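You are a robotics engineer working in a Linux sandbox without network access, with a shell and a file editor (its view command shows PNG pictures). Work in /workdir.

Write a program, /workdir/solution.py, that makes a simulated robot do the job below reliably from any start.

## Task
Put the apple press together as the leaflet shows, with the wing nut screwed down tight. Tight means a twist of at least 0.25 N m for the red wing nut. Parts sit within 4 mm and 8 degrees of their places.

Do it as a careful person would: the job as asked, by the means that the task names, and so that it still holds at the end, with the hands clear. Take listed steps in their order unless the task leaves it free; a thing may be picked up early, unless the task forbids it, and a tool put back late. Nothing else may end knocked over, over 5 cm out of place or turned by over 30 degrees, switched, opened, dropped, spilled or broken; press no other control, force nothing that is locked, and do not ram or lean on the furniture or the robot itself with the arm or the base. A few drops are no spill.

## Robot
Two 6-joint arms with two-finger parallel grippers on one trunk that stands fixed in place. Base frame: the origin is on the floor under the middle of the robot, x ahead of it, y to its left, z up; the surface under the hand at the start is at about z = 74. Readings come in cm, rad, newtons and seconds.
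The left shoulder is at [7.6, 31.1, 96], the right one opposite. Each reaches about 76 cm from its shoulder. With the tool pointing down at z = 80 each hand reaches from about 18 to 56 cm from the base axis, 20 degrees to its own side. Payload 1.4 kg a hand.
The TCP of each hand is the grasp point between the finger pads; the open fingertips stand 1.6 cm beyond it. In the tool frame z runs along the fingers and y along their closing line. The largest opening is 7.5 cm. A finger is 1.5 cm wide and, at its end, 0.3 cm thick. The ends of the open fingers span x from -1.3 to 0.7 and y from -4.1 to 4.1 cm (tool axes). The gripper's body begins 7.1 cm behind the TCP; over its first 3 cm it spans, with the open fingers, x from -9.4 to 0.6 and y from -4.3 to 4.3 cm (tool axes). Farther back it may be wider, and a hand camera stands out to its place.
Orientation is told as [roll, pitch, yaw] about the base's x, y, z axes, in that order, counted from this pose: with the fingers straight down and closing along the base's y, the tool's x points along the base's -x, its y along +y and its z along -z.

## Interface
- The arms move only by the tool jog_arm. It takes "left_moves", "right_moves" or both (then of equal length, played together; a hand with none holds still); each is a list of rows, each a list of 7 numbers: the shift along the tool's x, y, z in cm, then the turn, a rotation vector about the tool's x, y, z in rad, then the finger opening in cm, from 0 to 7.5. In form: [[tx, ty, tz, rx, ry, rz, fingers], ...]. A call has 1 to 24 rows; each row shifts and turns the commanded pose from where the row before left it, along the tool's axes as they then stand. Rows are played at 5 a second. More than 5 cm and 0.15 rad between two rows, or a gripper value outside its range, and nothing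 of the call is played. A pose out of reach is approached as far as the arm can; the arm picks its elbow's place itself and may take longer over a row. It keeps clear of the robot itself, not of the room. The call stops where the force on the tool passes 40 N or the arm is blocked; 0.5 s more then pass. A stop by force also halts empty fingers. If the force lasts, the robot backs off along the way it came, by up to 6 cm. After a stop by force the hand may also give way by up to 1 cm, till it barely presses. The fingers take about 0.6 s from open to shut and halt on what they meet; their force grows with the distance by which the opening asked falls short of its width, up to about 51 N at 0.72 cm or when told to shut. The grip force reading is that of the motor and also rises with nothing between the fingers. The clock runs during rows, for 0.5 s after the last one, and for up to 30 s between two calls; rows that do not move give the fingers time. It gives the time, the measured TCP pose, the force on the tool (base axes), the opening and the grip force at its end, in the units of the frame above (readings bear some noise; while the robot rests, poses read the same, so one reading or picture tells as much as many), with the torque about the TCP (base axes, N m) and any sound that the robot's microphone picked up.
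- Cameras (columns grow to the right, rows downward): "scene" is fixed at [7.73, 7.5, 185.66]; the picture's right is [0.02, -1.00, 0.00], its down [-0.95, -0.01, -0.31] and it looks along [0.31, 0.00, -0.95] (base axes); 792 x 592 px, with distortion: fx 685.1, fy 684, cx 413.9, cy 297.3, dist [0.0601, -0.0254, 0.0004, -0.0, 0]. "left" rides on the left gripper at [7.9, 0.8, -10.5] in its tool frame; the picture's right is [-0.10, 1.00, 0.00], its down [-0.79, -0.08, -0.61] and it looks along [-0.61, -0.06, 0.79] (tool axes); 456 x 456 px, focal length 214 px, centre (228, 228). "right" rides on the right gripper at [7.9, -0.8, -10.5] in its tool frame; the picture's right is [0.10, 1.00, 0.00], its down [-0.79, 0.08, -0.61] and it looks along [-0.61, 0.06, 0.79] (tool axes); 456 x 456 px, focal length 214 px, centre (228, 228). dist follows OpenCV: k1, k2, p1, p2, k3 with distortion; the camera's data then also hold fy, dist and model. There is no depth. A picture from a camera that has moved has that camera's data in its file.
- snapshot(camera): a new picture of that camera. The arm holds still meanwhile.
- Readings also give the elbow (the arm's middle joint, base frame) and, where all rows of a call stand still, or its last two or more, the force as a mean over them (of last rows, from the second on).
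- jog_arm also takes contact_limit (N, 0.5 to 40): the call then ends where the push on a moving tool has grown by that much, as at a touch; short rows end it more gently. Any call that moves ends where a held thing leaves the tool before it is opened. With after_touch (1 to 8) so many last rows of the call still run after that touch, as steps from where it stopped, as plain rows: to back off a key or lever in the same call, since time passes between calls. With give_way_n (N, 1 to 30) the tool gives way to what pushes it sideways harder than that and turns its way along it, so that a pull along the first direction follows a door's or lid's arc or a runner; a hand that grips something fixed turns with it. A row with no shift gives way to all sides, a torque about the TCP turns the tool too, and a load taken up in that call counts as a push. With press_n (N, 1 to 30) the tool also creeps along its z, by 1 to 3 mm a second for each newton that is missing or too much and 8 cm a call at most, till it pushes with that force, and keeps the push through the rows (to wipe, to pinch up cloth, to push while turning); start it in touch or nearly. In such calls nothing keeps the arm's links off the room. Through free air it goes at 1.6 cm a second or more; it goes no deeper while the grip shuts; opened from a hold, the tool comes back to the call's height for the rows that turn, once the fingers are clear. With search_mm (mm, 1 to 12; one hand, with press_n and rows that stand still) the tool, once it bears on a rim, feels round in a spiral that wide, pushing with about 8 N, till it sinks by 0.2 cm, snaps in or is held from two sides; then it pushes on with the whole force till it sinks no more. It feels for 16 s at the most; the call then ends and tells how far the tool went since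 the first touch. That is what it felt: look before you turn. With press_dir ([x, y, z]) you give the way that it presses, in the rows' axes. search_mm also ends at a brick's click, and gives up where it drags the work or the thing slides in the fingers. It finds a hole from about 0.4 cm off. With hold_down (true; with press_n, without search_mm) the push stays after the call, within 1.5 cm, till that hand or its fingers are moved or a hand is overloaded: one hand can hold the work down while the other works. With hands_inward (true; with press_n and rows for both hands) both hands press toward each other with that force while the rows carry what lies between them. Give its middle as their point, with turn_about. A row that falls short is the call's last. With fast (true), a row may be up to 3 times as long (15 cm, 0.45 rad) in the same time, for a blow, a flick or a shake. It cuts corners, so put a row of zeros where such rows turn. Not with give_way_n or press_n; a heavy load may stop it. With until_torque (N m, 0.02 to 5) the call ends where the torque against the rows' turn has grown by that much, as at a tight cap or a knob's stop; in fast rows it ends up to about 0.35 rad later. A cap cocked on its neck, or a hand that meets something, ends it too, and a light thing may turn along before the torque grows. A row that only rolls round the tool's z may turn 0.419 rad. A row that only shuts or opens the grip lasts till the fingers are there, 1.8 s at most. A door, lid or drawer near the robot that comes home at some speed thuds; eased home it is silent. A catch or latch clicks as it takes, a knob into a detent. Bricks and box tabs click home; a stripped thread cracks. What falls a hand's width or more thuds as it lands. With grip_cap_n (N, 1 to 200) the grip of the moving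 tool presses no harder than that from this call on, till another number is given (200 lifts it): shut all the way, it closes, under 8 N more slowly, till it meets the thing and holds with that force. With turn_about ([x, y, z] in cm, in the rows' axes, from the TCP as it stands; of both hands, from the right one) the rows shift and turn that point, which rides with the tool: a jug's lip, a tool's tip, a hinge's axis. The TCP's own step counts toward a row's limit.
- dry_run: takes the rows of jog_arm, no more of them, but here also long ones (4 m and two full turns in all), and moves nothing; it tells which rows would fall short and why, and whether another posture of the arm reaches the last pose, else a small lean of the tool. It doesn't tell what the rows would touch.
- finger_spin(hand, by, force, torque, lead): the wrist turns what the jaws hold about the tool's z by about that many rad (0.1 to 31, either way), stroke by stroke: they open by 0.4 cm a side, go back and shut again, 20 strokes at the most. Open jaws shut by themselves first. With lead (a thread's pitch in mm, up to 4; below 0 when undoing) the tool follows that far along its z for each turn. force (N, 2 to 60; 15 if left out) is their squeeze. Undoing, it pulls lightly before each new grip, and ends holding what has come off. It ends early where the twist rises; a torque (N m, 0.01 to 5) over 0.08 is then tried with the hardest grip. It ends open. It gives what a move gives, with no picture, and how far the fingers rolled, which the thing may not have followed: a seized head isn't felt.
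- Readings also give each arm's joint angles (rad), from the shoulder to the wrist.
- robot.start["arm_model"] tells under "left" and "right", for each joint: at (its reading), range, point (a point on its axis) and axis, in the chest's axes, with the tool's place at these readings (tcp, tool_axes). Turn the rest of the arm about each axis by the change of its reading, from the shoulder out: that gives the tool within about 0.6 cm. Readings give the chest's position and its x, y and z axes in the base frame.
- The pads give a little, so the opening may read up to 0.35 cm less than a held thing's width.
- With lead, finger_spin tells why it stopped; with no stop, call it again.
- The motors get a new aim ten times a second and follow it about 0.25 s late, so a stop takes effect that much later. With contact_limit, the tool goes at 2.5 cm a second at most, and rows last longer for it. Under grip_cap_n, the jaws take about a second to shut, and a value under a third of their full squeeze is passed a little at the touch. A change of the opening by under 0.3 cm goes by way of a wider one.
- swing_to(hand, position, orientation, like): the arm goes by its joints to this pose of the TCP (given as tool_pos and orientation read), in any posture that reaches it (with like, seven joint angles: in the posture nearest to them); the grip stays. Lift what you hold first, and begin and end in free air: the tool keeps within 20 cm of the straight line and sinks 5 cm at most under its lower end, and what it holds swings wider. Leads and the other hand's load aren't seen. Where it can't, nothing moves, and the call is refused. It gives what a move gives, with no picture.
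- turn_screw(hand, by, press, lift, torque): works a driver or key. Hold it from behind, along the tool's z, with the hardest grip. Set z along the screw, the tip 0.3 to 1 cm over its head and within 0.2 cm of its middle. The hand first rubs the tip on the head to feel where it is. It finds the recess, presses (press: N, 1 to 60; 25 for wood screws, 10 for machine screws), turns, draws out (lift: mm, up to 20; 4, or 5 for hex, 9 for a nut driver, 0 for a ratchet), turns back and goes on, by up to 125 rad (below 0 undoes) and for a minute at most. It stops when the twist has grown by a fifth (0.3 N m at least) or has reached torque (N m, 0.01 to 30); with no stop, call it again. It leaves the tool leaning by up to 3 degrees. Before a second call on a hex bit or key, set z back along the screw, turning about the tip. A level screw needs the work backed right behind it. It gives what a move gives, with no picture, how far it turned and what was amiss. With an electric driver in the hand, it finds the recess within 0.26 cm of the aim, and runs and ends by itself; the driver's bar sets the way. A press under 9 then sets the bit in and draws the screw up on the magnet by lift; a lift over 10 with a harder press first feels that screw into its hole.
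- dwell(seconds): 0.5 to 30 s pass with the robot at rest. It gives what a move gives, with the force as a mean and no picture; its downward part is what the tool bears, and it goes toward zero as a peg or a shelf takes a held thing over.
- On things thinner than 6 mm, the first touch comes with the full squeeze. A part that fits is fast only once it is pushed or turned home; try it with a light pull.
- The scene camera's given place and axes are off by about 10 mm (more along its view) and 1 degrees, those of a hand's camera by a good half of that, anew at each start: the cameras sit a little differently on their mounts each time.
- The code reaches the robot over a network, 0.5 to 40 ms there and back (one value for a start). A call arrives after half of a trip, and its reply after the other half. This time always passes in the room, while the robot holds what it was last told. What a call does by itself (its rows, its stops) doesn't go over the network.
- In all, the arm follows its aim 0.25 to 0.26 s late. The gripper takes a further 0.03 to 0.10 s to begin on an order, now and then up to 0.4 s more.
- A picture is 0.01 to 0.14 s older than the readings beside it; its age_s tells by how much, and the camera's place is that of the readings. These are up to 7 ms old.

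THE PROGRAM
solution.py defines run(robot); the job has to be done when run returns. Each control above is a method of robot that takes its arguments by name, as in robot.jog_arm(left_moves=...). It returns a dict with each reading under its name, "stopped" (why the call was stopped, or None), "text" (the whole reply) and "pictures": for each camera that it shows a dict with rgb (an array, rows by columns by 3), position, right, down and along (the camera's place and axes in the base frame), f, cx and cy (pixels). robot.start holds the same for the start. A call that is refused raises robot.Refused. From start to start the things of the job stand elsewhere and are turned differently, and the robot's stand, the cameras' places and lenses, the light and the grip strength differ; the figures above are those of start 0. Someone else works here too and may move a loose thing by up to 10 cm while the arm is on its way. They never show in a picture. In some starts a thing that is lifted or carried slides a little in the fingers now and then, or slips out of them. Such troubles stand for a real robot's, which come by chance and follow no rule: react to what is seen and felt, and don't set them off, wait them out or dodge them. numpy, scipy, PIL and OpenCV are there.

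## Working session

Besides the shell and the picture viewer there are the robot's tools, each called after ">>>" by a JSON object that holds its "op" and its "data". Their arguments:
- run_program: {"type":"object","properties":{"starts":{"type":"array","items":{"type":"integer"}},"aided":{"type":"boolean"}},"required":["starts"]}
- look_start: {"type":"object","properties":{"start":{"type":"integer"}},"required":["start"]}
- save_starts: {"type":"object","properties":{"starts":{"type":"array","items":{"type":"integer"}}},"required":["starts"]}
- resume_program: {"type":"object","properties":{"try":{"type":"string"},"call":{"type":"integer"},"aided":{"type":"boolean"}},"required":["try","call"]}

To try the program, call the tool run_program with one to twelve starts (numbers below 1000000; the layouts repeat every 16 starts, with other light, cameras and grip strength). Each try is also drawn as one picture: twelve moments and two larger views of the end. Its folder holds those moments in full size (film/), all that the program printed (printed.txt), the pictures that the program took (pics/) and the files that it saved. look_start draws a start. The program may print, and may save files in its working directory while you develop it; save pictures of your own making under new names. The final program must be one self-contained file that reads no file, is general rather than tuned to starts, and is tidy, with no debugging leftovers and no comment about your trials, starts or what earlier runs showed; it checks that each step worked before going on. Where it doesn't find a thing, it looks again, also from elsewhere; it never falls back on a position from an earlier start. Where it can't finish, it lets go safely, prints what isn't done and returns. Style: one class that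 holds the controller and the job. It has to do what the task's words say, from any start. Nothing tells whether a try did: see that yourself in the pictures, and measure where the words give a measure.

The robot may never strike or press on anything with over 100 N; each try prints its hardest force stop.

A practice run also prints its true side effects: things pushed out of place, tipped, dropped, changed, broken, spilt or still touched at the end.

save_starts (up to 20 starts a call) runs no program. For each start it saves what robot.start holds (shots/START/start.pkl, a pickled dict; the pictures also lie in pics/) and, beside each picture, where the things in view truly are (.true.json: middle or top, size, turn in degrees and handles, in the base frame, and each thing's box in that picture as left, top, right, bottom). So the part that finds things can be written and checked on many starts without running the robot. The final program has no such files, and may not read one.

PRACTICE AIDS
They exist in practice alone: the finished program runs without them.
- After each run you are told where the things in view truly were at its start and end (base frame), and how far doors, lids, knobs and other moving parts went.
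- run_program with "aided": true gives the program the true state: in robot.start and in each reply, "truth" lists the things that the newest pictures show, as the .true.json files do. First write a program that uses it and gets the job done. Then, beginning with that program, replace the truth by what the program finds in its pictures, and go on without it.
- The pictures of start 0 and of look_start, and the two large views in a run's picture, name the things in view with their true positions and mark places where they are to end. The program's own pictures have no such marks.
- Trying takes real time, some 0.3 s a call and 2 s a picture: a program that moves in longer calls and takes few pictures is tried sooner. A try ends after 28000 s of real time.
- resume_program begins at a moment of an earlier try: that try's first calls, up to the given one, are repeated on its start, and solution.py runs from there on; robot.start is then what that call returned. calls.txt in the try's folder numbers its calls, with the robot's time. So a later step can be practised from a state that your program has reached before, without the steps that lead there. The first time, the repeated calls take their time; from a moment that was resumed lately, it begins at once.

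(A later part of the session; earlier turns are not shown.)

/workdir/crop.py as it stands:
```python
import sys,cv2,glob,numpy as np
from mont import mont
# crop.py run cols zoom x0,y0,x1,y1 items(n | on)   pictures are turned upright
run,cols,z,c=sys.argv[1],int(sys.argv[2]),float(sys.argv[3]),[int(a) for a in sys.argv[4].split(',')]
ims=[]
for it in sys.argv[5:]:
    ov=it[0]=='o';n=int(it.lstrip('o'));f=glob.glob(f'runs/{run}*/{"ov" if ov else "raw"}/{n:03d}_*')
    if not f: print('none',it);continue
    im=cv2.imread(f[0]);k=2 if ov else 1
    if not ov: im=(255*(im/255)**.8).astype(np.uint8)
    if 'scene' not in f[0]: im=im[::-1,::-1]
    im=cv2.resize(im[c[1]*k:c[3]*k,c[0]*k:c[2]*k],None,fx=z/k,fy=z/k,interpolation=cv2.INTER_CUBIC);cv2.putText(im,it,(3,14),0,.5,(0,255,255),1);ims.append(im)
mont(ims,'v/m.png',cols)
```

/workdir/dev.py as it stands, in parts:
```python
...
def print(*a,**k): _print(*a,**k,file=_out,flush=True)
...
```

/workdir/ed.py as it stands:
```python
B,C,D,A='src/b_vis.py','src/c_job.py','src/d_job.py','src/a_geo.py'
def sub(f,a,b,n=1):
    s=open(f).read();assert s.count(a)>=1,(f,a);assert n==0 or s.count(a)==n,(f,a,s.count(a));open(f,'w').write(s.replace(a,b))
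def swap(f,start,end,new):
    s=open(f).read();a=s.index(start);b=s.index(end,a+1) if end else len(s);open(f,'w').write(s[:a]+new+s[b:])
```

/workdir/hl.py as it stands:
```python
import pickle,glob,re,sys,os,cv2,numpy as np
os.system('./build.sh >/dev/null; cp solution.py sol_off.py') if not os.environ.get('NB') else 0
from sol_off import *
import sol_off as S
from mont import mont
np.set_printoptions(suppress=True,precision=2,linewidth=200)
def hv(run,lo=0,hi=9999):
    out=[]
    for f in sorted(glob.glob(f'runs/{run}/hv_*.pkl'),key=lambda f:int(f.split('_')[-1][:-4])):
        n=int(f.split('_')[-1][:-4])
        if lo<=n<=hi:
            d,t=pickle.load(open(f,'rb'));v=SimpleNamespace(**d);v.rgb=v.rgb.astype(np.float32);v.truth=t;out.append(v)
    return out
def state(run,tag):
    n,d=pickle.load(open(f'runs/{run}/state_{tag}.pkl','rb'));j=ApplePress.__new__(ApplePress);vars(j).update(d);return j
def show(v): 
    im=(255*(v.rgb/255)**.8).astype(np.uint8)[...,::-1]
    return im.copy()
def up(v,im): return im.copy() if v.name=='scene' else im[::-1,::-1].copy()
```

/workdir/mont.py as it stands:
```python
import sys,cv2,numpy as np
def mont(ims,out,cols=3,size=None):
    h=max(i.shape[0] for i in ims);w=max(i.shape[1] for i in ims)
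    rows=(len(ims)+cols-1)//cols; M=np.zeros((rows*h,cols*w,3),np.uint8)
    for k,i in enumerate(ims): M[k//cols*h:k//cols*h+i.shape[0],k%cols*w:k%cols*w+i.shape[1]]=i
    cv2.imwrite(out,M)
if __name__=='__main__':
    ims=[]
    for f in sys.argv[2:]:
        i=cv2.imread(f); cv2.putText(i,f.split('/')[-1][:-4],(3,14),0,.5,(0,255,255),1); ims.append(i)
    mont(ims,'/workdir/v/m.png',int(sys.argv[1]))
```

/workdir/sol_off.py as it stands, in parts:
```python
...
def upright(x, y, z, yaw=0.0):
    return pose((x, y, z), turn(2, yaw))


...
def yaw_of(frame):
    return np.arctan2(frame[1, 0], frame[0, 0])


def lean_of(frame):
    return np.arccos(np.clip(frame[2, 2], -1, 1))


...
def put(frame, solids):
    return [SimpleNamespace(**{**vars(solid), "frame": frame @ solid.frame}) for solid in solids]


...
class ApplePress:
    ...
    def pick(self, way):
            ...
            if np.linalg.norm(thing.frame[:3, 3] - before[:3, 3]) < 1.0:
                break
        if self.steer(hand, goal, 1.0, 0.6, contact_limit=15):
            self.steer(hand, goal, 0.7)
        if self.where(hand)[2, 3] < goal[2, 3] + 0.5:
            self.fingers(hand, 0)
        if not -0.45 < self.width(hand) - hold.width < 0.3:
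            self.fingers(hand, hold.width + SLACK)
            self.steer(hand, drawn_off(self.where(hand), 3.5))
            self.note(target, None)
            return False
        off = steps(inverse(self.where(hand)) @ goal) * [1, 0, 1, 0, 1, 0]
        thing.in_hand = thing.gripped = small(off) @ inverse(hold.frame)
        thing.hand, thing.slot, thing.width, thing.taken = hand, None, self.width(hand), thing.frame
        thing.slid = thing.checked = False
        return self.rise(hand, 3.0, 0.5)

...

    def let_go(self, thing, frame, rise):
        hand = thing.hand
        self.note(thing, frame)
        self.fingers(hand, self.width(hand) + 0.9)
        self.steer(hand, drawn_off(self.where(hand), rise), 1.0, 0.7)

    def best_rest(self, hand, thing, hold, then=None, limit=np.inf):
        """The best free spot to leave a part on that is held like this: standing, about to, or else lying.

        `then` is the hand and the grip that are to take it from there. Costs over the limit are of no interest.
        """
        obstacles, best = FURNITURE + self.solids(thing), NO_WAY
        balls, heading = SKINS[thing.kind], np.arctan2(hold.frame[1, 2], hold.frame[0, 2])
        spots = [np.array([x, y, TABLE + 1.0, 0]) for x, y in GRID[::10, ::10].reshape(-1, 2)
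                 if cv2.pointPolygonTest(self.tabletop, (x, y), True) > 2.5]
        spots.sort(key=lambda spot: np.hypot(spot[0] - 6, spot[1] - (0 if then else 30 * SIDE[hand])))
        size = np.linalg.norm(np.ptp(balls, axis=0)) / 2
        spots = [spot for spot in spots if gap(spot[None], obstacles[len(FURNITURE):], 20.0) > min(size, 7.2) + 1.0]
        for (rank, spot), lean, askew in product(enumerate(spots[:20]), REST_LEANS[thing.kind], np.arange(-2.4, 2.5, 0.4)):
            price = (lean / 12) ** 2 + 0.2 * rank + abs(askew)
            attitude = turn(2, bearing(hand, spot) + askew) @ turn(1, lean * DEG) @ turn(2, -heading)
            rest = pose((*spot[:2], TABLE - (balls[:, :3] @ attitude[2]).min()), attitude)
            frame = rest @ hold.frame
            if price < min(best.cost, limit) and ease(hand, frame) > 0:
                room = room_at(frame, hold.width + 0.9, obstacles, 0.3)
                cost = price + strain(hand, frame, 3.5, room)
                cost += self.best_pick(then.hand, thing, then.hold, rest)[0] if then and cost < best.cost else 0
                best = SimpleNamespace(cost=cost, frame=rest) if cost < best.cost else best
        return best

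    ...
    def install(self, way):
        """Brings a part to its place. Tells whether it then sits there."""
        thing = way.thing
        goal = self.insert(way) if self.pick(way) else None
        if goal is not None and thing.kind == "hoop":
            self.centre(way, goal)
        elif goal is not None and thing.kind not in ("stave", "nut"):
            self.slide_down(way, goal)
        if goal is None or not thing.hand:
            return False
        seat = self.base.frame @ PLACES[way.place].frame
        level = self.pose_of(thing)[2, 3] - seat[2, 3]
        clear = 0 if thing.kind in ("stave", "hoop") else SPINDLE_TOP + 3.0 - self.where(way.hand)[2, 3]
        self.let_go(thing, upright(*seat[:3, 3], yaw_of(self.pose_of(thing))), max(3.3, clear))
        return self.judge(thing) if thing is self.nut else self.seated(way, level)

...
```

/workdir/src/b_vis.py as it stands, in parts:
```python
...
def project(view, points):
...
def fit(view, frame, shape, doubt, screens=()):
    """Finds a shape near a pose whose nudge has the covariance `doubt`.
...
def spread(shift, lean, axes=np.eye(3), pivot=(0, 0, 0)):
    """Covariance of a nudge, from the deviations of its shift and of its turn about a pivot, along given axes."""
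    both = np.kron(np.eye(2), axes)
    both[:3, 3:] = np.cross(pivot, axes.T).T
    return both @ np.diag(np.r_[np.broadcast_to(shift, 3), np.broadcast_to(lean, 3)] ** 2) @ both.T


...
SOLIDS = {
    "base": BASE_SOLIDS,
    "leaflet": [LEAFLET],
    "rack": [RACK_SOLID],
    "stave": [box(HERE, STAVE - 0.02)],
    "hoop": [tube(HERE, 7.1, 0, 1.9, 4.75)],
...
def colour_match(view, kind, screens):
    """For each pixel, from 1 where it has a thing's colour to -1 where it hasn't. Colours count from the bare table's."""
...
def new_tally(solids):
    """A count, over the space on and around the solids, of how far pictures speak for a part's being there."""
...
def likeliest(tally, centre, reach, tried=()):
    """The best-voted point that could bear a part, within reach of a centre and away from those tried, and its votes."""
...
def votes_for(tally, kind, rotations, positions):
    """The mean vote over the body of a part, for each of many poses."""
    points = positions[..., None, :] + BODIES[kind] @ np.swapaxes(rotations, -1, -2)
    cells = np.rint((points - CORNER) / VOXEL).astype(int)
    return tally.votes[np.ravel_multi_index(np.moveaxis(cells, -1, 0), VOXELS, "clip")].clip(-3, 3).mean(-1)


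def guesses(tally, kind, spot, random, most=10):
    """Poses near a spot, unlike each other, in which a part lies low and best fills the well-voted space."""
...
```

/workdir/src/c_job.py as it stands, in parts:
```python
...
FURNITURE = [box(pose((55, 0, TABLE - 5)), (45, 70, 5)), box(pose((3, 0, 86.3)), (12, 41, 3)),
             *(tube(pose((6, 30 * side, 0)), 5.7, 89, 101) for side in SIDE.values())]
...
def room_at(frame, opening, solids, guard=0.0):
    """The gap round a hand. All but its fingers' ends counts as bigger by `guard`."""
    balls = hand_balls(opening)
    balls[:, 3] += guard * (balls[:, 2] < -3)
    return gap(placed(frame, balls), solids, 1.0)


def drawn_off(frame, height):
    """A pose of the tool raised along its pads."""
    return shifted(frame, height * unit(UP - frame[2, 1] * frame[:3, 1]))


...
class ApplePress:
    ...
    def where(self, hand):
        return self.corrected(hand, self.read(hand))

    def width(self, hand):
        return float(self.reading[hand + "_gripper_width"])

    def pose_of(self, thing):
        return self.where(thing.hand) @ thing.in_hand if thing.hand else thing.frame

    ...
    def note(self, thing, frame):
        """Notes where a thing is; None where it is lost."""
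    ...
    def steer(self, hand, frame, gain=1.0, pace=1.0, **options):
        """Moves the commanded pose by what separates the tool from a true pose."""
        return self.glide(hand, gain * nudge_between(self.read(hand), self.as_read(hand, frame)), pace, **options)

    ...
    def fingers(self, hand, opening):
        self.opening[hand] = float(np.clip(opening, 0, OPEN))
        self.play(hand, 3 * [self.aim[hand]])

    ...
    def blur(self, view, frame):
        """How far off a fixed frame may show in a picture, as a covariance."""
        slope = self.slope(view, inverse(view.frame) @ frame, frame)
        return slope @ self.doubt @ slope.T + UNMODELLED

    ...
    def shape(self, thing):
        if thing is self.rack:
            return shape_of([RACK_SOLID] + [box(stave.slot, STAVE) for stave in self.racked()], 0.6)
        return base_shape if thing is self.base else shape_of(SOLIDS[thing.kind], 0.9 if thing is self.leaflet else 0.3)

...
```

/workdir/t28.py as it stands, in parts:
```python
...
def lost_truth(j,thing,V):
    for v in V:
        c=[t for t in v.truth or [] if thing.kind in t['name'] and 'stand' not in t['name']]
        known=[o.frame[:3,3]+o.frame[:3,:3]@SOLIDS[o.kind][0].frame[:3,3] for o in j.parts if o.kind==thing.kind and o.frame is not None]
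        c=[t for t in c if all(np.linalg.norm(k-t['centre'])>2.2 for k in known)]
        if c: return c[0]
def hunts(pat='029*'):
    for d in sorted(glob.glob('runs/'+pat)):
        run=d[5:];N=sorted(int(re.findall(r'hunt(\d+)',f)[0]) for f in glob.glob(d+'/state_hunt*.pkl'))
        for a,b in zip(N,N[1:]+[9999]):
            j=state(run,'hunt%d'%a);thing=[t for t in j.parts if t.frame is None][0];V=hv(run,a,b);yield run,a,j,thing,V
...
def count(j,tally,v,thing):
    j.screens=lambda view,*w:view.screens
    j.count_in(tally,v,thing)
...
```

```bash
cd /workdir && awk '/^PICK 279 /,/NOTE HUNT/' runs/030_start61/dbg.txt | grep -v "lower\|see_base" | cut -c1-200 | head -50; echo; awk '/^PICK 494 /,/NOTE id/' runs/030_start61/dbg.txt | grep -v "lower\|see_base" | cut -c1-200 | head; sed -n '495,505p' runs/030_start61/calls.txt
```

```text
PICK 279 stave right w 2.8 tilt 60 place move early 0.0 cost 33.4 [37.53 18.6  74.64]
  travel 281 left [ 24.  47. 104.] True 10.4s t=593 off [ 0.02 -0.05 -0.07 -0.22 -0.24 -0.51]
  travel 284 right [38.25 13.84 79.62] True 13.2s t=606 off [-0.02 -0.02 -0.45 -0.42  0.54 -0.44]
   fit 285 right fit_thing:stave share 0.79/99 [ 0.25  0.57  0.17  1.01  0.27 -0.14] sd [0.3 1.5 0.9 0.3 0.9 0.2]
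  picked True 2.7
NOTE setdown@290
  travel 293 right [ 26.52 -22.25  86.72] True 36.4s t=637 off [-0.06  0.08 -0.35 -0.3   0.18  0.  ]
   fit 294 right see_load:stave share 0.78/56 [ 0.03 -0.01 -0.09  0.42 -0.07 -0.87] sd [0.5 0.8 2.2 0.3 0.5 0.9]
   fit 294 right see_load:stave share 0.75/57 [ 0.03 -0.01 -0.1   0.42 -0.16 -0.48] sd [0.6 0.9 2.7 0.3 0.5 0.8]
   fit 294 right see_load:stave share 0.77/58 [ 0.05  0.02 -0.19  0.34 -0.04 -0.92] sd [0.7 1.1 3.2 0.4 0.5 0.9]
NOTE True
  step None 87 s
PICK 305 stave left w 2.8 tilt 30 place 1 early 0.0 cost 22.5 [ 27.   -21.    78.98]
  travel 307 right [ 24. -47. 104.] True 4.7s t=660 off [-0.13  0.24 -0.15  0.37  0.17 -0.54]
  travel 310 left [ 27.   -21.    86.88] True 5.4s t=670 off [ 0.3  -0.06  0.07  0.02 -0.32  0.52]
   fit 311 left fit_thing:stave share 0.78/99 [ 0.35 -0.74  0.17  0.19 -0.15 -0.47] sd [0.3 0.8 0.7 0.2 0.1 1.2]
  picked True 2.7
  travel 317 left [40.69  1.88 89.98] True 9.7s t=685 off [-0.09  0.07  0.04  0.28  0.06 -0.33]
   fit 318 left see_load:stave share 0.79/79 [-0.06  0.08  0.17  0.24 -0.5  -0.21] sd [0.5 0.8 0.5 0.5 0.3 1.1]
   fit 318 left see_load:stave share 0.80/83 [-0.13  0.27  0.26 -1.24 -1.42 -0.5 ] sd [0.6 0.8 0.5 0.5 0.3 0.9]
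   fit 318 left see_load:stave share 0.81/82 [-0.16  0.32  0.29 -1.48 -1.59 -0.82] sd [0.6 0.9 0.6 0.5 0.3 1. ]
   sight 318 free [-1.88  0.25 31.91  0.48 -0.5  -0.64]  [([40.9, 1.4, 86.2], 126.0, 1)]
   fit 332 left see_load:stave share 0.78/57 [-0.    0.01  0.01 -0.05 -0.08 -0.  ] sd [0.5 0.7 0.3 0.4 0.3 0.6]
   fit 332 left see_load:stave share 0.80/60 [-0.03  0.06  0.06 -0.95 -0.53 -0.08] sd [0.8 1.3 0.6 0.8 0.5 1.1]
   fit 332 left see_load:stave share 0.79/60 [-0.05  0.09  0.07 -1.14 -0.59 -0.29] sd [0.8 1.3 0.6 0.8 0.5 1.4]
   sight 332 press [ 0.6  -0.97 -0.46 -0.48 -0.01  0.12]  [([41.1, 1.3, 83.0], 126.0, 1)]
  inserted 332 True
   fit 335 left fit_thing:stave share 0.80/80 [-0.04  0.15  0.02  0.62  0.34 -0.  ] sd [0.7 1.2 0.8 0.6 0.4 1. ]
  judge True stave [40.65  2.03 83.02] base [44.18 -2.75] lean 0.7 [([41.1, 1.2, 83.0], 126.0, 0)]
  step None 57 s
PICK 335 stave left w 1.2 tilt 15 place 9 early 0.0 cost 14.1 [26.33 21.65 79.87]
   call 337 jog_arm stopped in row 7 (left hand): the held thing left the tool; the commanded pose is now the measured one ['stopped in row 7 (left hand): the held thing left the tool; the commanded p
  travel 337 left [25.81 21.56 87.77] False 2.0s t=710 off [ 12.37 -15.37   1.87  -6.1  -11.32 -44.35]
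  picked False 2.83
  step None 7 s
PICK 337 stave left w 1.2 tilt 20 place 9 early 0.0 cost 14.1 [26.33 21.65 79.87]
  travel 340 left [25.81 21.56 87.77] True 2.7s t=717 off [ 0.13 -0.1  -0.07 -0.28  0.12 -0.32]
   fit 341 left fit_thing:rack share 0.67/269 [ 0.17 -0.07  0.   -0.21  0.03  0.07] sd [0.2 0.1 0.2 0.1 0.1 0.1]
  picked True 1.12
   call 347 jog_arm stopped in row 15 (left hand): the held thing left the tool; the commanded pose is now the measured one ['stopped in row 15 (left hand): the held thing left the tool; the commanded
  travel 347 left [47.12  2.27 90.15] False 4.0s t=729 off [-2.66  3.18  0.97  0.29  0.08  6.94]
  inserted 347 False
  step None 18 s
NOTE HUNT stave@347

PICK 494 hoop left w 2.4 tilt 5 place 10 early 0.2 cost 3.1 [57.32 32.7  74.  ]
  travel 497 left [53.89 37.5  79.55] True 5.2s t=1038 off [ 0.22 -0.19 -0.05 -0.32 -0.4  -0.68]
   fit 498 left fit_thing:hoop share 0.79/265 [-0.31  0.42 -0.48  0.5   0.48  0.13] sd [0.1 0.  0.1 0.1 0.1 2.3]
  picked False 0.0
  step None 15 s
NOTE HUNT hoop@503
KEPT hunt503 call 503
   call 504 swing_to stopped (left hand): the held thing left the tool; the commanded pose is now the measured one ['stopped (left hand): the held thing left the tool; the commanded pose is now the me
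  travel 505 left [ 24.  47. 104.] True 4.6s t=1054 off [ 0.05 -0.01 -0.11 -0.01  0.05  0.1 ]
NOTE id [52. 32. 75.]
495 1029.3 s jog_arm
496 1034.9 s jog_arm
497 1037.6 s jog_arm
498 1037.6 s snapshot
499 1039.1 s jog_arm
500 1041.1 s jog_arm
501 1042.0 s jog_arm
502 1043.3 s jog_arm
503 1045.5 s jog_arm
504 1049.7 s swing_to
505 1054.5 s jog_arm
```

```bash
cd /workdir && cat > e.py <<'E'
from ed import *
swap(D,'    def let_go(','    def best_rest(','''    def withdraw(self, hand, solids, rise):
        """Raises the open hand along its pads, and on till none of the solids is between its fingers."""
        for height in (rise, 1.5, 1.5, 1.5, 1.5, 1.5):
            self.steer(hand, drawn_off(self.where(hand), height), 1.0, 0.7)
            if room_at(self.where(hand), 0, solids) > 0.6:
                return

    def let_go(self, thing, frame, rise):
        hand, solids = thing.hand, put(self.pose_of(thing), SOLIDS[thing.kind])
        self.note(thing, frame)
        self.fingers(hand, self.width(hand) + 0.9)
        self.withdraw(hand, solids, rise)

''')
sub(D,'''            self.steer(hand, drawn_off(self.where(hand), 3.5))
            self.note(target, None)''','''            self.withdraw(hand, put(thing.frame, SOLIDS[thing.kind]), 3.5)
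            self.note(target, None)''')
sub(D,'self.let_go(thing, upright(*seat[:3, 3], yaw_of(self.pose_of(thing))), max(3.3, clear))','self.let_go(thing, upright(*seat[:3, 3], yaw_of(self.pose_of(thing))), max(3.8, clear))')
E
python3 e.py; awk '/NOTE HUNT stave@342/,/PICK 516/' runs/030_start49/dbg.txt | grep -v "lower\|see_base\|see_load" | cut -c1-190 | head -90
```

```text
NOTE HUNT stave@342
KEPT hunt342 call 342
  travel 344 left [ 24.  47. 104.] True 3.9s t=616 off [ 0.05  0.04 -0.1   0.13  0.08  0.43]
  travel 347 left [ 32.63  36.7  100.43] True 1.8s t=628 off [-0.08 -0.01  0.03 -0.21  0.36  0.24]
NOTE id [50. 34. 81.]
  travel 350 left [47.65 34.38 91.31] True 1.8s t=636 off [ 0.06 -0.04  0.17 -0.3  -0.26  0.25]
  travel 352 left [38.23 32.37 89.79] True 2.7s t=642 off [-0.03  0.01 -0.18 -0.18  0.37  0.2 ]
  recognise 353 [49.5  33.5  81.25] (array([46.53, 33.13, 80.43]), array([ 0.71, -0.17, -0.68])) 17s
  judge False stave [46.53 33.13 80.43] base [58.88  6.69] lean 47.1 [([45.7, 33.7, 80.0], -82.0, 0)]
NOTE found@353 [46.53 33.13 80.43] lean 47 [([45.7, 33.7, 80.0], -82.0, 0)]
PICK 353 stave left w 1.2 tilt 25 place 0 early 0.0 cost 14.1 [46.53 33.13 80.43]
  travel 355 left [43.13 33.94 86.59] True 2.3s t=659 off [ 0.05 -0.05 -0.11  0.09  0.36  0.  ]
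   fit 356 left fit_thing:stave share 0.64/82 [-0.28 -0.08  0.07 -0.53  0.16 -0.79] sd [3.1 1.1 0.6 0.7 0.9 0.6]
  picked True 1.12
  travel 363 left [58.49 12.49 90.17] True 6.9s t=673 off [ 0.23  0.    0.13 -0.02 -0.32 -0.12]
   sight 364 free [ 2.82  0.01 30.69 -1.3  -0.58 -1.04]  [([58.4, 12.5, 86.6], -87.0, 47)]
   sight 378 press [-2.96  1.13  0.25  0.21  0.26  0.17]  [([57.9, 12.5, 83.5], -87.0, 48)]
  inserted 378 True
   fit 381 left fit_thing:stave share 0.39/69 [-0.01  0.01 -0.14  0.69  0.14  0.4 ] sd [2.  0.2 1.6 0.3 0.9 0.7]
  step None 50 s
NOTE HUNT stave@381
KEPT hunt381 call 381
  travel 383 left [ 24.  47. 104.] True 5.0s t=703 off [ 0.21  0.02 -0.08  0.13 -0.06  0.27]
NOTE id [58. 14. 79.]
  travel 386 left [51.69 15.81 89.89] True 2.9s t=716 off [ 0.12  0.02 -0.03  0.17 -0.13  0.6 ]
  travel 388 left [46.97 14.07 87.78] True 3.1s t=723 off [-0.07 -0.05 -0.22  0.16  0.56 -0.19]
  recognise 389 [57.   14.5  79.75] (array([57.48, 15.4 , 79.66]), array([ 0.92,  0.4 , -0.  ])) 10s
  judge False stave [57.48 15.4  79.66] base [58.93  6.69] lean 89.7 [([57.9, 15.5, 80.0], -54.0, 90)]
NOTE found@389 [57.48 15.4  79.66] lean 90 [([57.9, 15.5, 80.0], -54.0, 90)]
PICK 389 stave left w 1.2 tilt 35 place 0 early 0.0 cost 11.4 [51.52 30.97 79.96]
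  travel 391 left [51.51 30.87 87.86] True 1.8s t=741 off [ 0.1  -0.03 -0.   -0.15 -0.36 -0.03]
   fit 392 left fit_thing:rack share 0.22/164 [ 0.31 -1.2   0.04  1.99  0.28  1.21] sd [0.5 0.2 0.3 0.1 0.2 0.1]
  picked False 2.48
  step None 14 s
  travel 393 left [ 24.  47. 104.] True 2.4s t=746 off [ 0.07  0.05 -0.   -0.03  0.12  0.27]
   fit 394 scene fit_thing:rack share 0.68/307 [ 0.2  -0.56  0.02 -0.01 -0.11  2.18] sd [0.3 0.6 1.  0.1 0.1 0.1]
   fit 394 scene fit_thing:rack share 0.64/318 [ 0.2  -0.56  0.02  0.02 -0.07  2.19] sd [0.2 0.5 0.9 0.1 0.1 0.1]
   fit 394 scene fit_thing:rack share 0.25/191 [-0.11  0.03 -0.   -0.    0.04 -1.12] sd [0.5 1.  1.1 0.3 0.2 0.4]
   fit 394 scene fit_thing:rack share 0.24/193 [-0.05 -0.14 -0.01 -0.02 -0.   -1.07] sd [0.5 1.  1.1 0.3 0.2 0.4]
   fit 394 scene fit_thing:rack share 0.29/280 [ 0.18 -1.17  0.   -0.05 -0.03 -1.93] sd [0.4 0.7 1.3 0.2 0.2 0.2]
   fit 394 scene fit_thing:rack share 0.31/280 [ 0.74 -0.06  0.03  0.02 -0.   -4.71] sd [0.4 0.8 1.3 0.2 0.2 0.2]
PICK 394 stave left w 1.2 tilt 30 place 4 early 0.0 cost 13.2 [44.62 29.4  80.  ]
  travel 396 left [44.12 29.45 87.9 ] True 2.1s t=759 off [-0.22 -0.07 -0.13 -0.17  0.47  0.41]
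   fit 397 left fit_thing:rack share 0.65/230 [-0.07  0.02 -0.11  0.38  0.01 -0.23] sd [0.2 0.1 0.3 0.1 0.1 0.1]
  picked True 1.12
  travel 403 left [55.09  2.31 90.16] True 8.0s t=774 off [-0.05  0.02 -0.02  0.08  0.3   0.25]
   sight 404 free [-0.78 -0.7  28.19  0.41  0.09  0.92]  [([55.9, 1.8, 85.9], -126.0, 1)]
   sight 419 press [ 0.8   0.04  0.59 -0.16 -0.02  0.03]  [([56.1, 1.9, 83.1], -127.0, 0)]
  inserted 419 True
   fit 422 left fit_thing:stave share 0.84/71 [-0.06  0.04 -0.01 -0.2  -0.22 -0.33] sd [1.6 1.5 1.3 0.5 0.5 0.5]
  judge True stave [55.45  2.01 82.99] base [58.93  6.64] lean 0.3 [([56.1, 1.9, 83.0], -127.0, 0)]
  step None 49 s
PICK 422 stave left w 1.2 tilt 40 place 3 early 0.0 cost 12.5 [50.53 28.81 79.89]
  travel 424 left [50.52 28.76 87.79] True 2.2s t=802 off [-0.03 -0.04 -0.1   0.12  0.68  0.16]
   fit 425 left fit_thing:rack share 0.45/135 [ 0.05  0.02  0.02  1.42 -0.2   1.78] sd [0.3 0.2 0.3 0.1 0.3 0.2]
  picked False 2.52
  step None 19 s
  travel 431 left [ 24.  47. 104.] True 2.9s t=814 off [ 0.09  0.06 -0.04  0.18  0.13  0.22]
   fit 432 scene fit_thing:rack share 0.69/254 [ 0.2  -0.63 -0.01  0.   -0.14  2.2 ] sd [0.3 0.6 1.  0.1 0.2 0.1]
   fit 432 scene fit_thing:rack share 0.60/272 [ 0.2  -0.61  0.01  0.02 -0.05  2.21] sd [0.3 0.6 1.  0.2 0.2 0.1]
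   fit 432 scene fit_thing:rack share 0.22/161 [-0.17  0.18 -0.02 -0.03  0.02 -1.04] sd [0.6 1.  1.1 0.3 0.2 0.3]
   fit 432 scene fit_thing:rack share 0.25/156 [ 0.06 -0.58  0.01  0.    0.02 -1.  ] sd [0.5 0.9 1.1 0.3 0.2 0.4]
   fit 432 scene fit_thing:rack share 0.31/222 [ 0.81 -0.24  0.03  0.04  0.07 -5.48] sd [0.4 0.7 1.2 0.2 0.2 0.2]
   fit 432 scene fit_thing:rack share 0.31/234 [ 0.06 -0.78  0.01 -0.   -0.    0.25] sd [0.4 0.8 1.2 0.2 0.2 0.2]
PICK 432 stave left w 1.2 tilt 30 place 0 early 0.0 cost 13.4 [50.59 28.8  80.  ]
  travel 434 left [50.09 28.84 87.9 ] True 2.9s t=826 off [-0.06  0.06 -0.09  0.05  0.51  0.58]
   fit 435 left fit_thing:rack share 0.50/141 [-0.05  0.1  -0.12  0.36 -0.02 -0.36] sd [0.2 0.1 0.3 0.1 0.2 0.1]
   call 437 jog_arm stopped in row 6 (left hand): the force on the tool changed by as much as was asked; the commanded pose now lies on the row's line, as far along as the tool got ["stopped
  picked False 2.52
  step None 16 s
  travel 441 left [ 24.  47. 104.] True 3.7s t=837 off [ 0.01  0.07 -0.01  0.22 -0.19  0.06]
   fit 442 scene fit_thing:rack share 0.74/254 [ 0.19 -0.6   0.04 -0.01 -0.07  2.19] sd [0.2 0.5 0.9 0.1 0.1 0.1]
   fit 442 scene fit_thing:rack share 0.59/272 [ 0.2  -0.61  0.01  0.02 -0.08  2.22] sd [0.3 0.6 1.  0.2 0.2 0.1]
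   fit 442 scene fit_thing:rack share 0.26/158 [-1.49 -0.42 -0.01  0.   -0.02  0.49] sd [0.5 1.  1.  0.2 0.2 0.5]
   fit 442 scene fit_thing:rack share 0.26/153 [ 0.28  0.42 -0.   -0.    0.01  2.16] sd [0.5 0.9 1.  0.3 0.2 0.4]
   fit 442 scene fit_thing:rack share 0.32/216 [ 0.67 -0.02  0.    0.03 -0.06 -4.12] sd [0.4 0.7 1.1 0.2 0.2 0.2]
   fit 442 scene fit_thing:rack share 0.31/234 [ 0.05 -0.79  0.01 -0.07  0.07  0.1 ] sd [0.4 0.7 1.2 0.2 0.2 0.2]
PICK 442 stave left w 1.2 tilt 45 place 3 early 0.0 cost 13.8 [50.59 28.8  80.  ]
  travel 444 left [50.59 28.8  87.9 ] True 3.3s t=849 off [-0.12  0.09 -0.11 -0.14  0.52  0.21]
   fit 445 left fit_thing:rack share 0.57/133 [-0.04  0.14 -0.16  0.19  0.09 -0.42] sd [0.2 0.1 0.2 0.1 0.2 0.1]
  picked True 1.1
  travel 451 left [53.44  4.76 96.14] True 9.3s t=863 off [-0.06  0.15  0.02  0.27  0.31  0.79]
   sight 452 free [ 0.57  2.87 89.59  0.69 -0.22  0.61]  [([53.9, 5.0, 92.0], -161.0, 1)]
   sight 457 free [ 0.01 -0.87 28.12 -0.28 -0.26  0.07]  [([53.9, 4.7, 85.9], -161.0, 0)]
   sight 472 press [ 0.63 -0.83 -0.3  -0.41  0.4   0.1 ]  [([54.0, 4.7, 83.0], -161.0, 0)]
  inserted 472 True
   fit 475 left fit_thing:stave share 0.87/19 [ 0.01 -0.06 -0.01  0.35  0.21  0.19] sd [1.  2.7 0.8 0.7 1.  0.7]
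  judge True stave [53.39  4.85 83.  ] base [58.9   6.64] lean 0.0 [([54.0, 4.6, 83.0], -162.0, 0)]
  step None 66 s
PICK 475 stave left w 1.2 tilt 35 place 0 early 0.0 cost 7.4 [50.14 24.72 79.82]
```

```bash
cd /workdir && python3 crop.py 030_start49 4 1.0 0,0,456,456 350 352 o356 o364 o392 o425 o435 o445
```

```text
none 350
none 352
none o392
```

View /workdir/v/m.png

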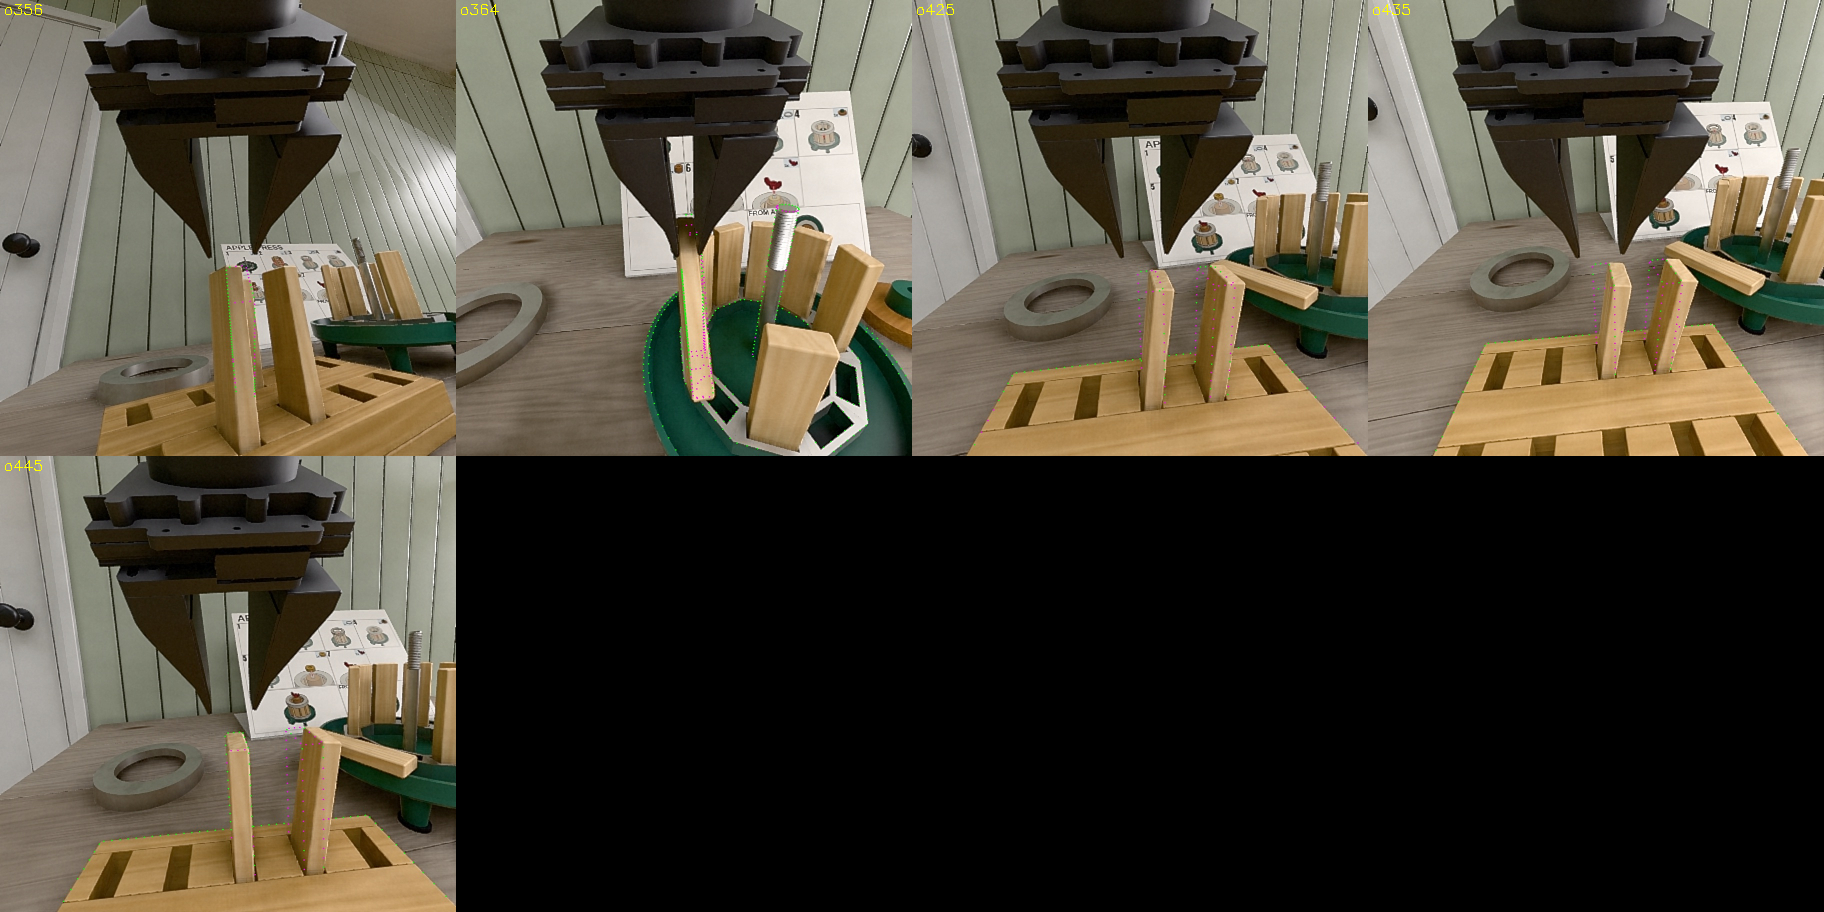

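```bash
cd /workdir && grep -h "out of reach" runs/030_start6[13]/dbg.txt | sed 's/.*approached as far as the arm can//' | cut -c1-330; grep -A3 "^PICK 755\|^PICK 758\|^PICK 761" runs/030_start61/dbg.txt | grep "PICK\|travel" | cut -c1-170; awk '/NOTE HUNT collar/,0' runs/030_start56/dbg.txt | grep "recog\|NOTE" | cut -c1-150;  awk '/NOTE HUNT collar/,0' runs/030_start63/dbg.txt | grep "recog\|NOTE" | cut -c1-150; ls runs/030_start56/hv_9[2-9]* runs/030_start63/hv_8* | sed 's/.*hv_//' | tr '\n' ' '
```

```text
: row 1 (row 1: the arm can't take that pose from this posture; short by 0.0 cm and 0.07 rad)"]
: row 1 (row 1: the arm would meet the robot's body; short by 2.1 cm and 0.07 rad)"]
: row 2 (row 2: the arm would meet the robot's body; short by 0.6 cm and 0.017 rad)"]
: row 3 (row 3: the arm would meet the robot's body; short by 0.6 cm and 0.0 rad)"]
: row 1 (row 1: the arm would meet the robot's body; short by 0.7 cm and 0.017 rad)"]
: row 4 (row 4: the arm would meet the robot's body; short by 0.6 cm and 0.0 rad)"]
PICK 755 nut right w 2.5 tilt 40 place 15 early 0.0 cost 4.5 [ 25.36 -46.75  74.  ]
  travel 758 right [ 24.93 -46.6   79.44] False 6.1s t=1564 off [ 4.88  1.31  1.2  -0.37  2.44 11.34]
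PICK 758 nut right w 2.5 tilt 35 place 15 early 0.0 cost 4.6 [ 25.36 -46.75  74.  ]
  travel 761 right [ 24.98 -46.62  79.47] False 2.1s t=1567 off [ 4.78  1.3   1.15 -1.45 -2.39 11.26]
PICK 761 nut right w 2.5 tilt 15 place 15 early 0.0 cost 5.7 [ 25.36 -46.75  74.  ]
  travel 764 right [ 25.18 -46.74  79.58] True 1.9s t=1572 off [ 0.14  0.01  0.04 -0.02 -0.42 -0.11]
NOTE HUNT collar@926
NOTE id [60. -8. 81.]
  recognise 936 [60.5  -7.5  80.75] None 3s
  recognise 938 [60.5  -7.5  80.25] None 6s
  recognise 944 [60.5  -7.5  80.25] None 5s
NOTE GIVEUP a collar is nowhere to be seen 1002
NOTE HUNT collar@815
NOTE id [61. -0. 76.]
  recognise 826 [63.    0.5  74.75] None 3s
  recognise 828 [63.    0.   74.75] None 7s
NOTE id [ 56. -10.  86.]
NOTE GIVEUP a collar is nowhere to be seen 888
930.pkl 934.pkl 936.pkl 938.pkl 944.pkl 947.pkl 952.pkl 957.pkl 962.pkl 965.pkl 970.pkl 973.pkl 978.pkl 982.pkl 987.pkl 990.pkl 995.pkl 819.pkl 824.pkl 826.pkl 828.pkl 834.pkl 837.pkl 841.pkl 844.pkl 849.pkl 852.pkl 857.pkl 860.pkl 864.pkl 868.pkl 873.pkl 876.pkl 881.pkl 884.pkl 888.pkl 
```

```bash
cd /workdir && cat > t32.py <<'E'
from t28 import *
ims=[]
for run,a,j,thing,V in hunts('030*'):
    if '%s/%d'%(run[9:],a) not in sys.argv[1:]: continue
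    T=lost_truth(j,thing,V);c=np.array(T['centre']);print(run,a,c,T['tilt'])
    tally=new_tally(FURNITURE[:1]+j.solids())
    for v in V[:4]: count(j,tally,v,thing)
    W=V[1:4]
    for v in V[:4]:
        m=colour_match(v,thing.kind,v.screens);im=show(v);p=project(v,c).astype(int);r=40 if v.name=='scene' else 60
        p=np.clip(p,r,np.array(im.shape[1::-1])-r)
        ims.append(np.vstack([up(v,cv2.resize(x[p[1]-r:p[1]+r,p[0]-r:p[0]+r],(220,220))) for x in [im,np.dstack([(127+127*m).astype(np.uint8)]*3)]]))
    n,vv=likeliest(tally,c,8);print(n,vv,[v.n for v in W])
    for frame in guesses(tally,thing.kind,n,j.random)[:5]:
        o='%s lean %.0f v%.1f'%(frame[:3,3],lean_of(frame)*57.3,votes_for(tally,thing.kind,frame[:3,:3],frame[:3,3]));doubt=spread(.45,.12)
        for view in 2*W[::-1]:
            found=fit(view,frame,j.shape(thing),doubt+j.blur(view,frame),view.screens);o+=' %.2f/%d'%(found.share,found.count)
            if found.count>25: frame,doubt=found.frame,4*found.doubt+spread(.12,.01)
        print(o,frame[:3,3],'%.0f'%(lean_of(frame)*57.3),'v%.1f'%votes_for(tally,thing.kind,frame[:3,:3],frame[:3,3]))
cv2.imwrite('v/a.jpg',np.hstack(ims))
E
timeout 400 python3 t32.py 56/926 63/815
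```

```text
030_start56 926 [61.1 -6.3 79.7] 90
[60.5  -7.5  80.25] 1.0248348860445613 [934, 936, 938]
[60.98 -8.1  79.61] lean 90 v0.5 0.63/65 0.60/70 0.65/70 0.63/66 0.60/69 0.62/70 [61.09 -7.61 79.63] 87 v-0.5
[61.59 -7.77 79.45] lean 97 v0.6 0.59/65 0.62/67 0.69/68 0.65/65 0.61/69 0.65/68 [60.92 -8.08 79.88] 89 v-0.5
[61.03 -6.4  79.88] lean 117 v0.6 0.47/72 0.55/69 0.61/69 0.60/66 0.60/69 0.63/69 [60.62 -6.75 79.85] 92 v-0.1
[61.44 -7.75 79.45] lean 90 v0.2 0.51/63 0.60/67 0.71/65 0.60/62 0.65/67 0.70/67 [60.83 -8.25 79.99] 91 v-0.7
[61.21 -7.9  79.67] lean 73 v0.3 0.61/68 0.58/70 0.60/69 0.59/66 0.59/70 0.62/69 [61.06 -7.86 79.8 ] 87 v-0.2
030_start63 815 [62.7  1.  74.6] 0
[63.    0.   74.75] 1.528982549452999 [824, 826, 828]
[62.43 -0.74 73.91] lean 0 v2.5 0.84/82 0.84/83 0.83/82 0.84/82 0.85/82 0.84/82 [62.24 -0.56 73.52] 0 v-0.4
[62.04 -0.11 74.39] lean 0 v2.5 0.82/82 0.85/82 0.83/83 0.83/82 0.85/83 0.83/83 [62.24 -0.55 73.52] 0 v-0.4
[62.25  0.08 75.57] lean 137 v2.5 0.45/83 0.41/82 0.38/83 0.35/44 0.40/82 0.43/83 [62.23 -0.43 75.06] 143 v1.3
[62.02  0.55 74.61] lean 0 v2.3 0.79/82 0.84/83 0.83/82 0.83/82 0.85/82 0.84/82 [62.25 -0.57 73.51] 0 v-0.5
[61.94  0.5  75.52] lean 143 v2.4 0.33/83 0.33/82 0.42/82 0.35/82 0.39/82 0.34/83 [62.2  -0.43 75.22] 147 v1.7
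```

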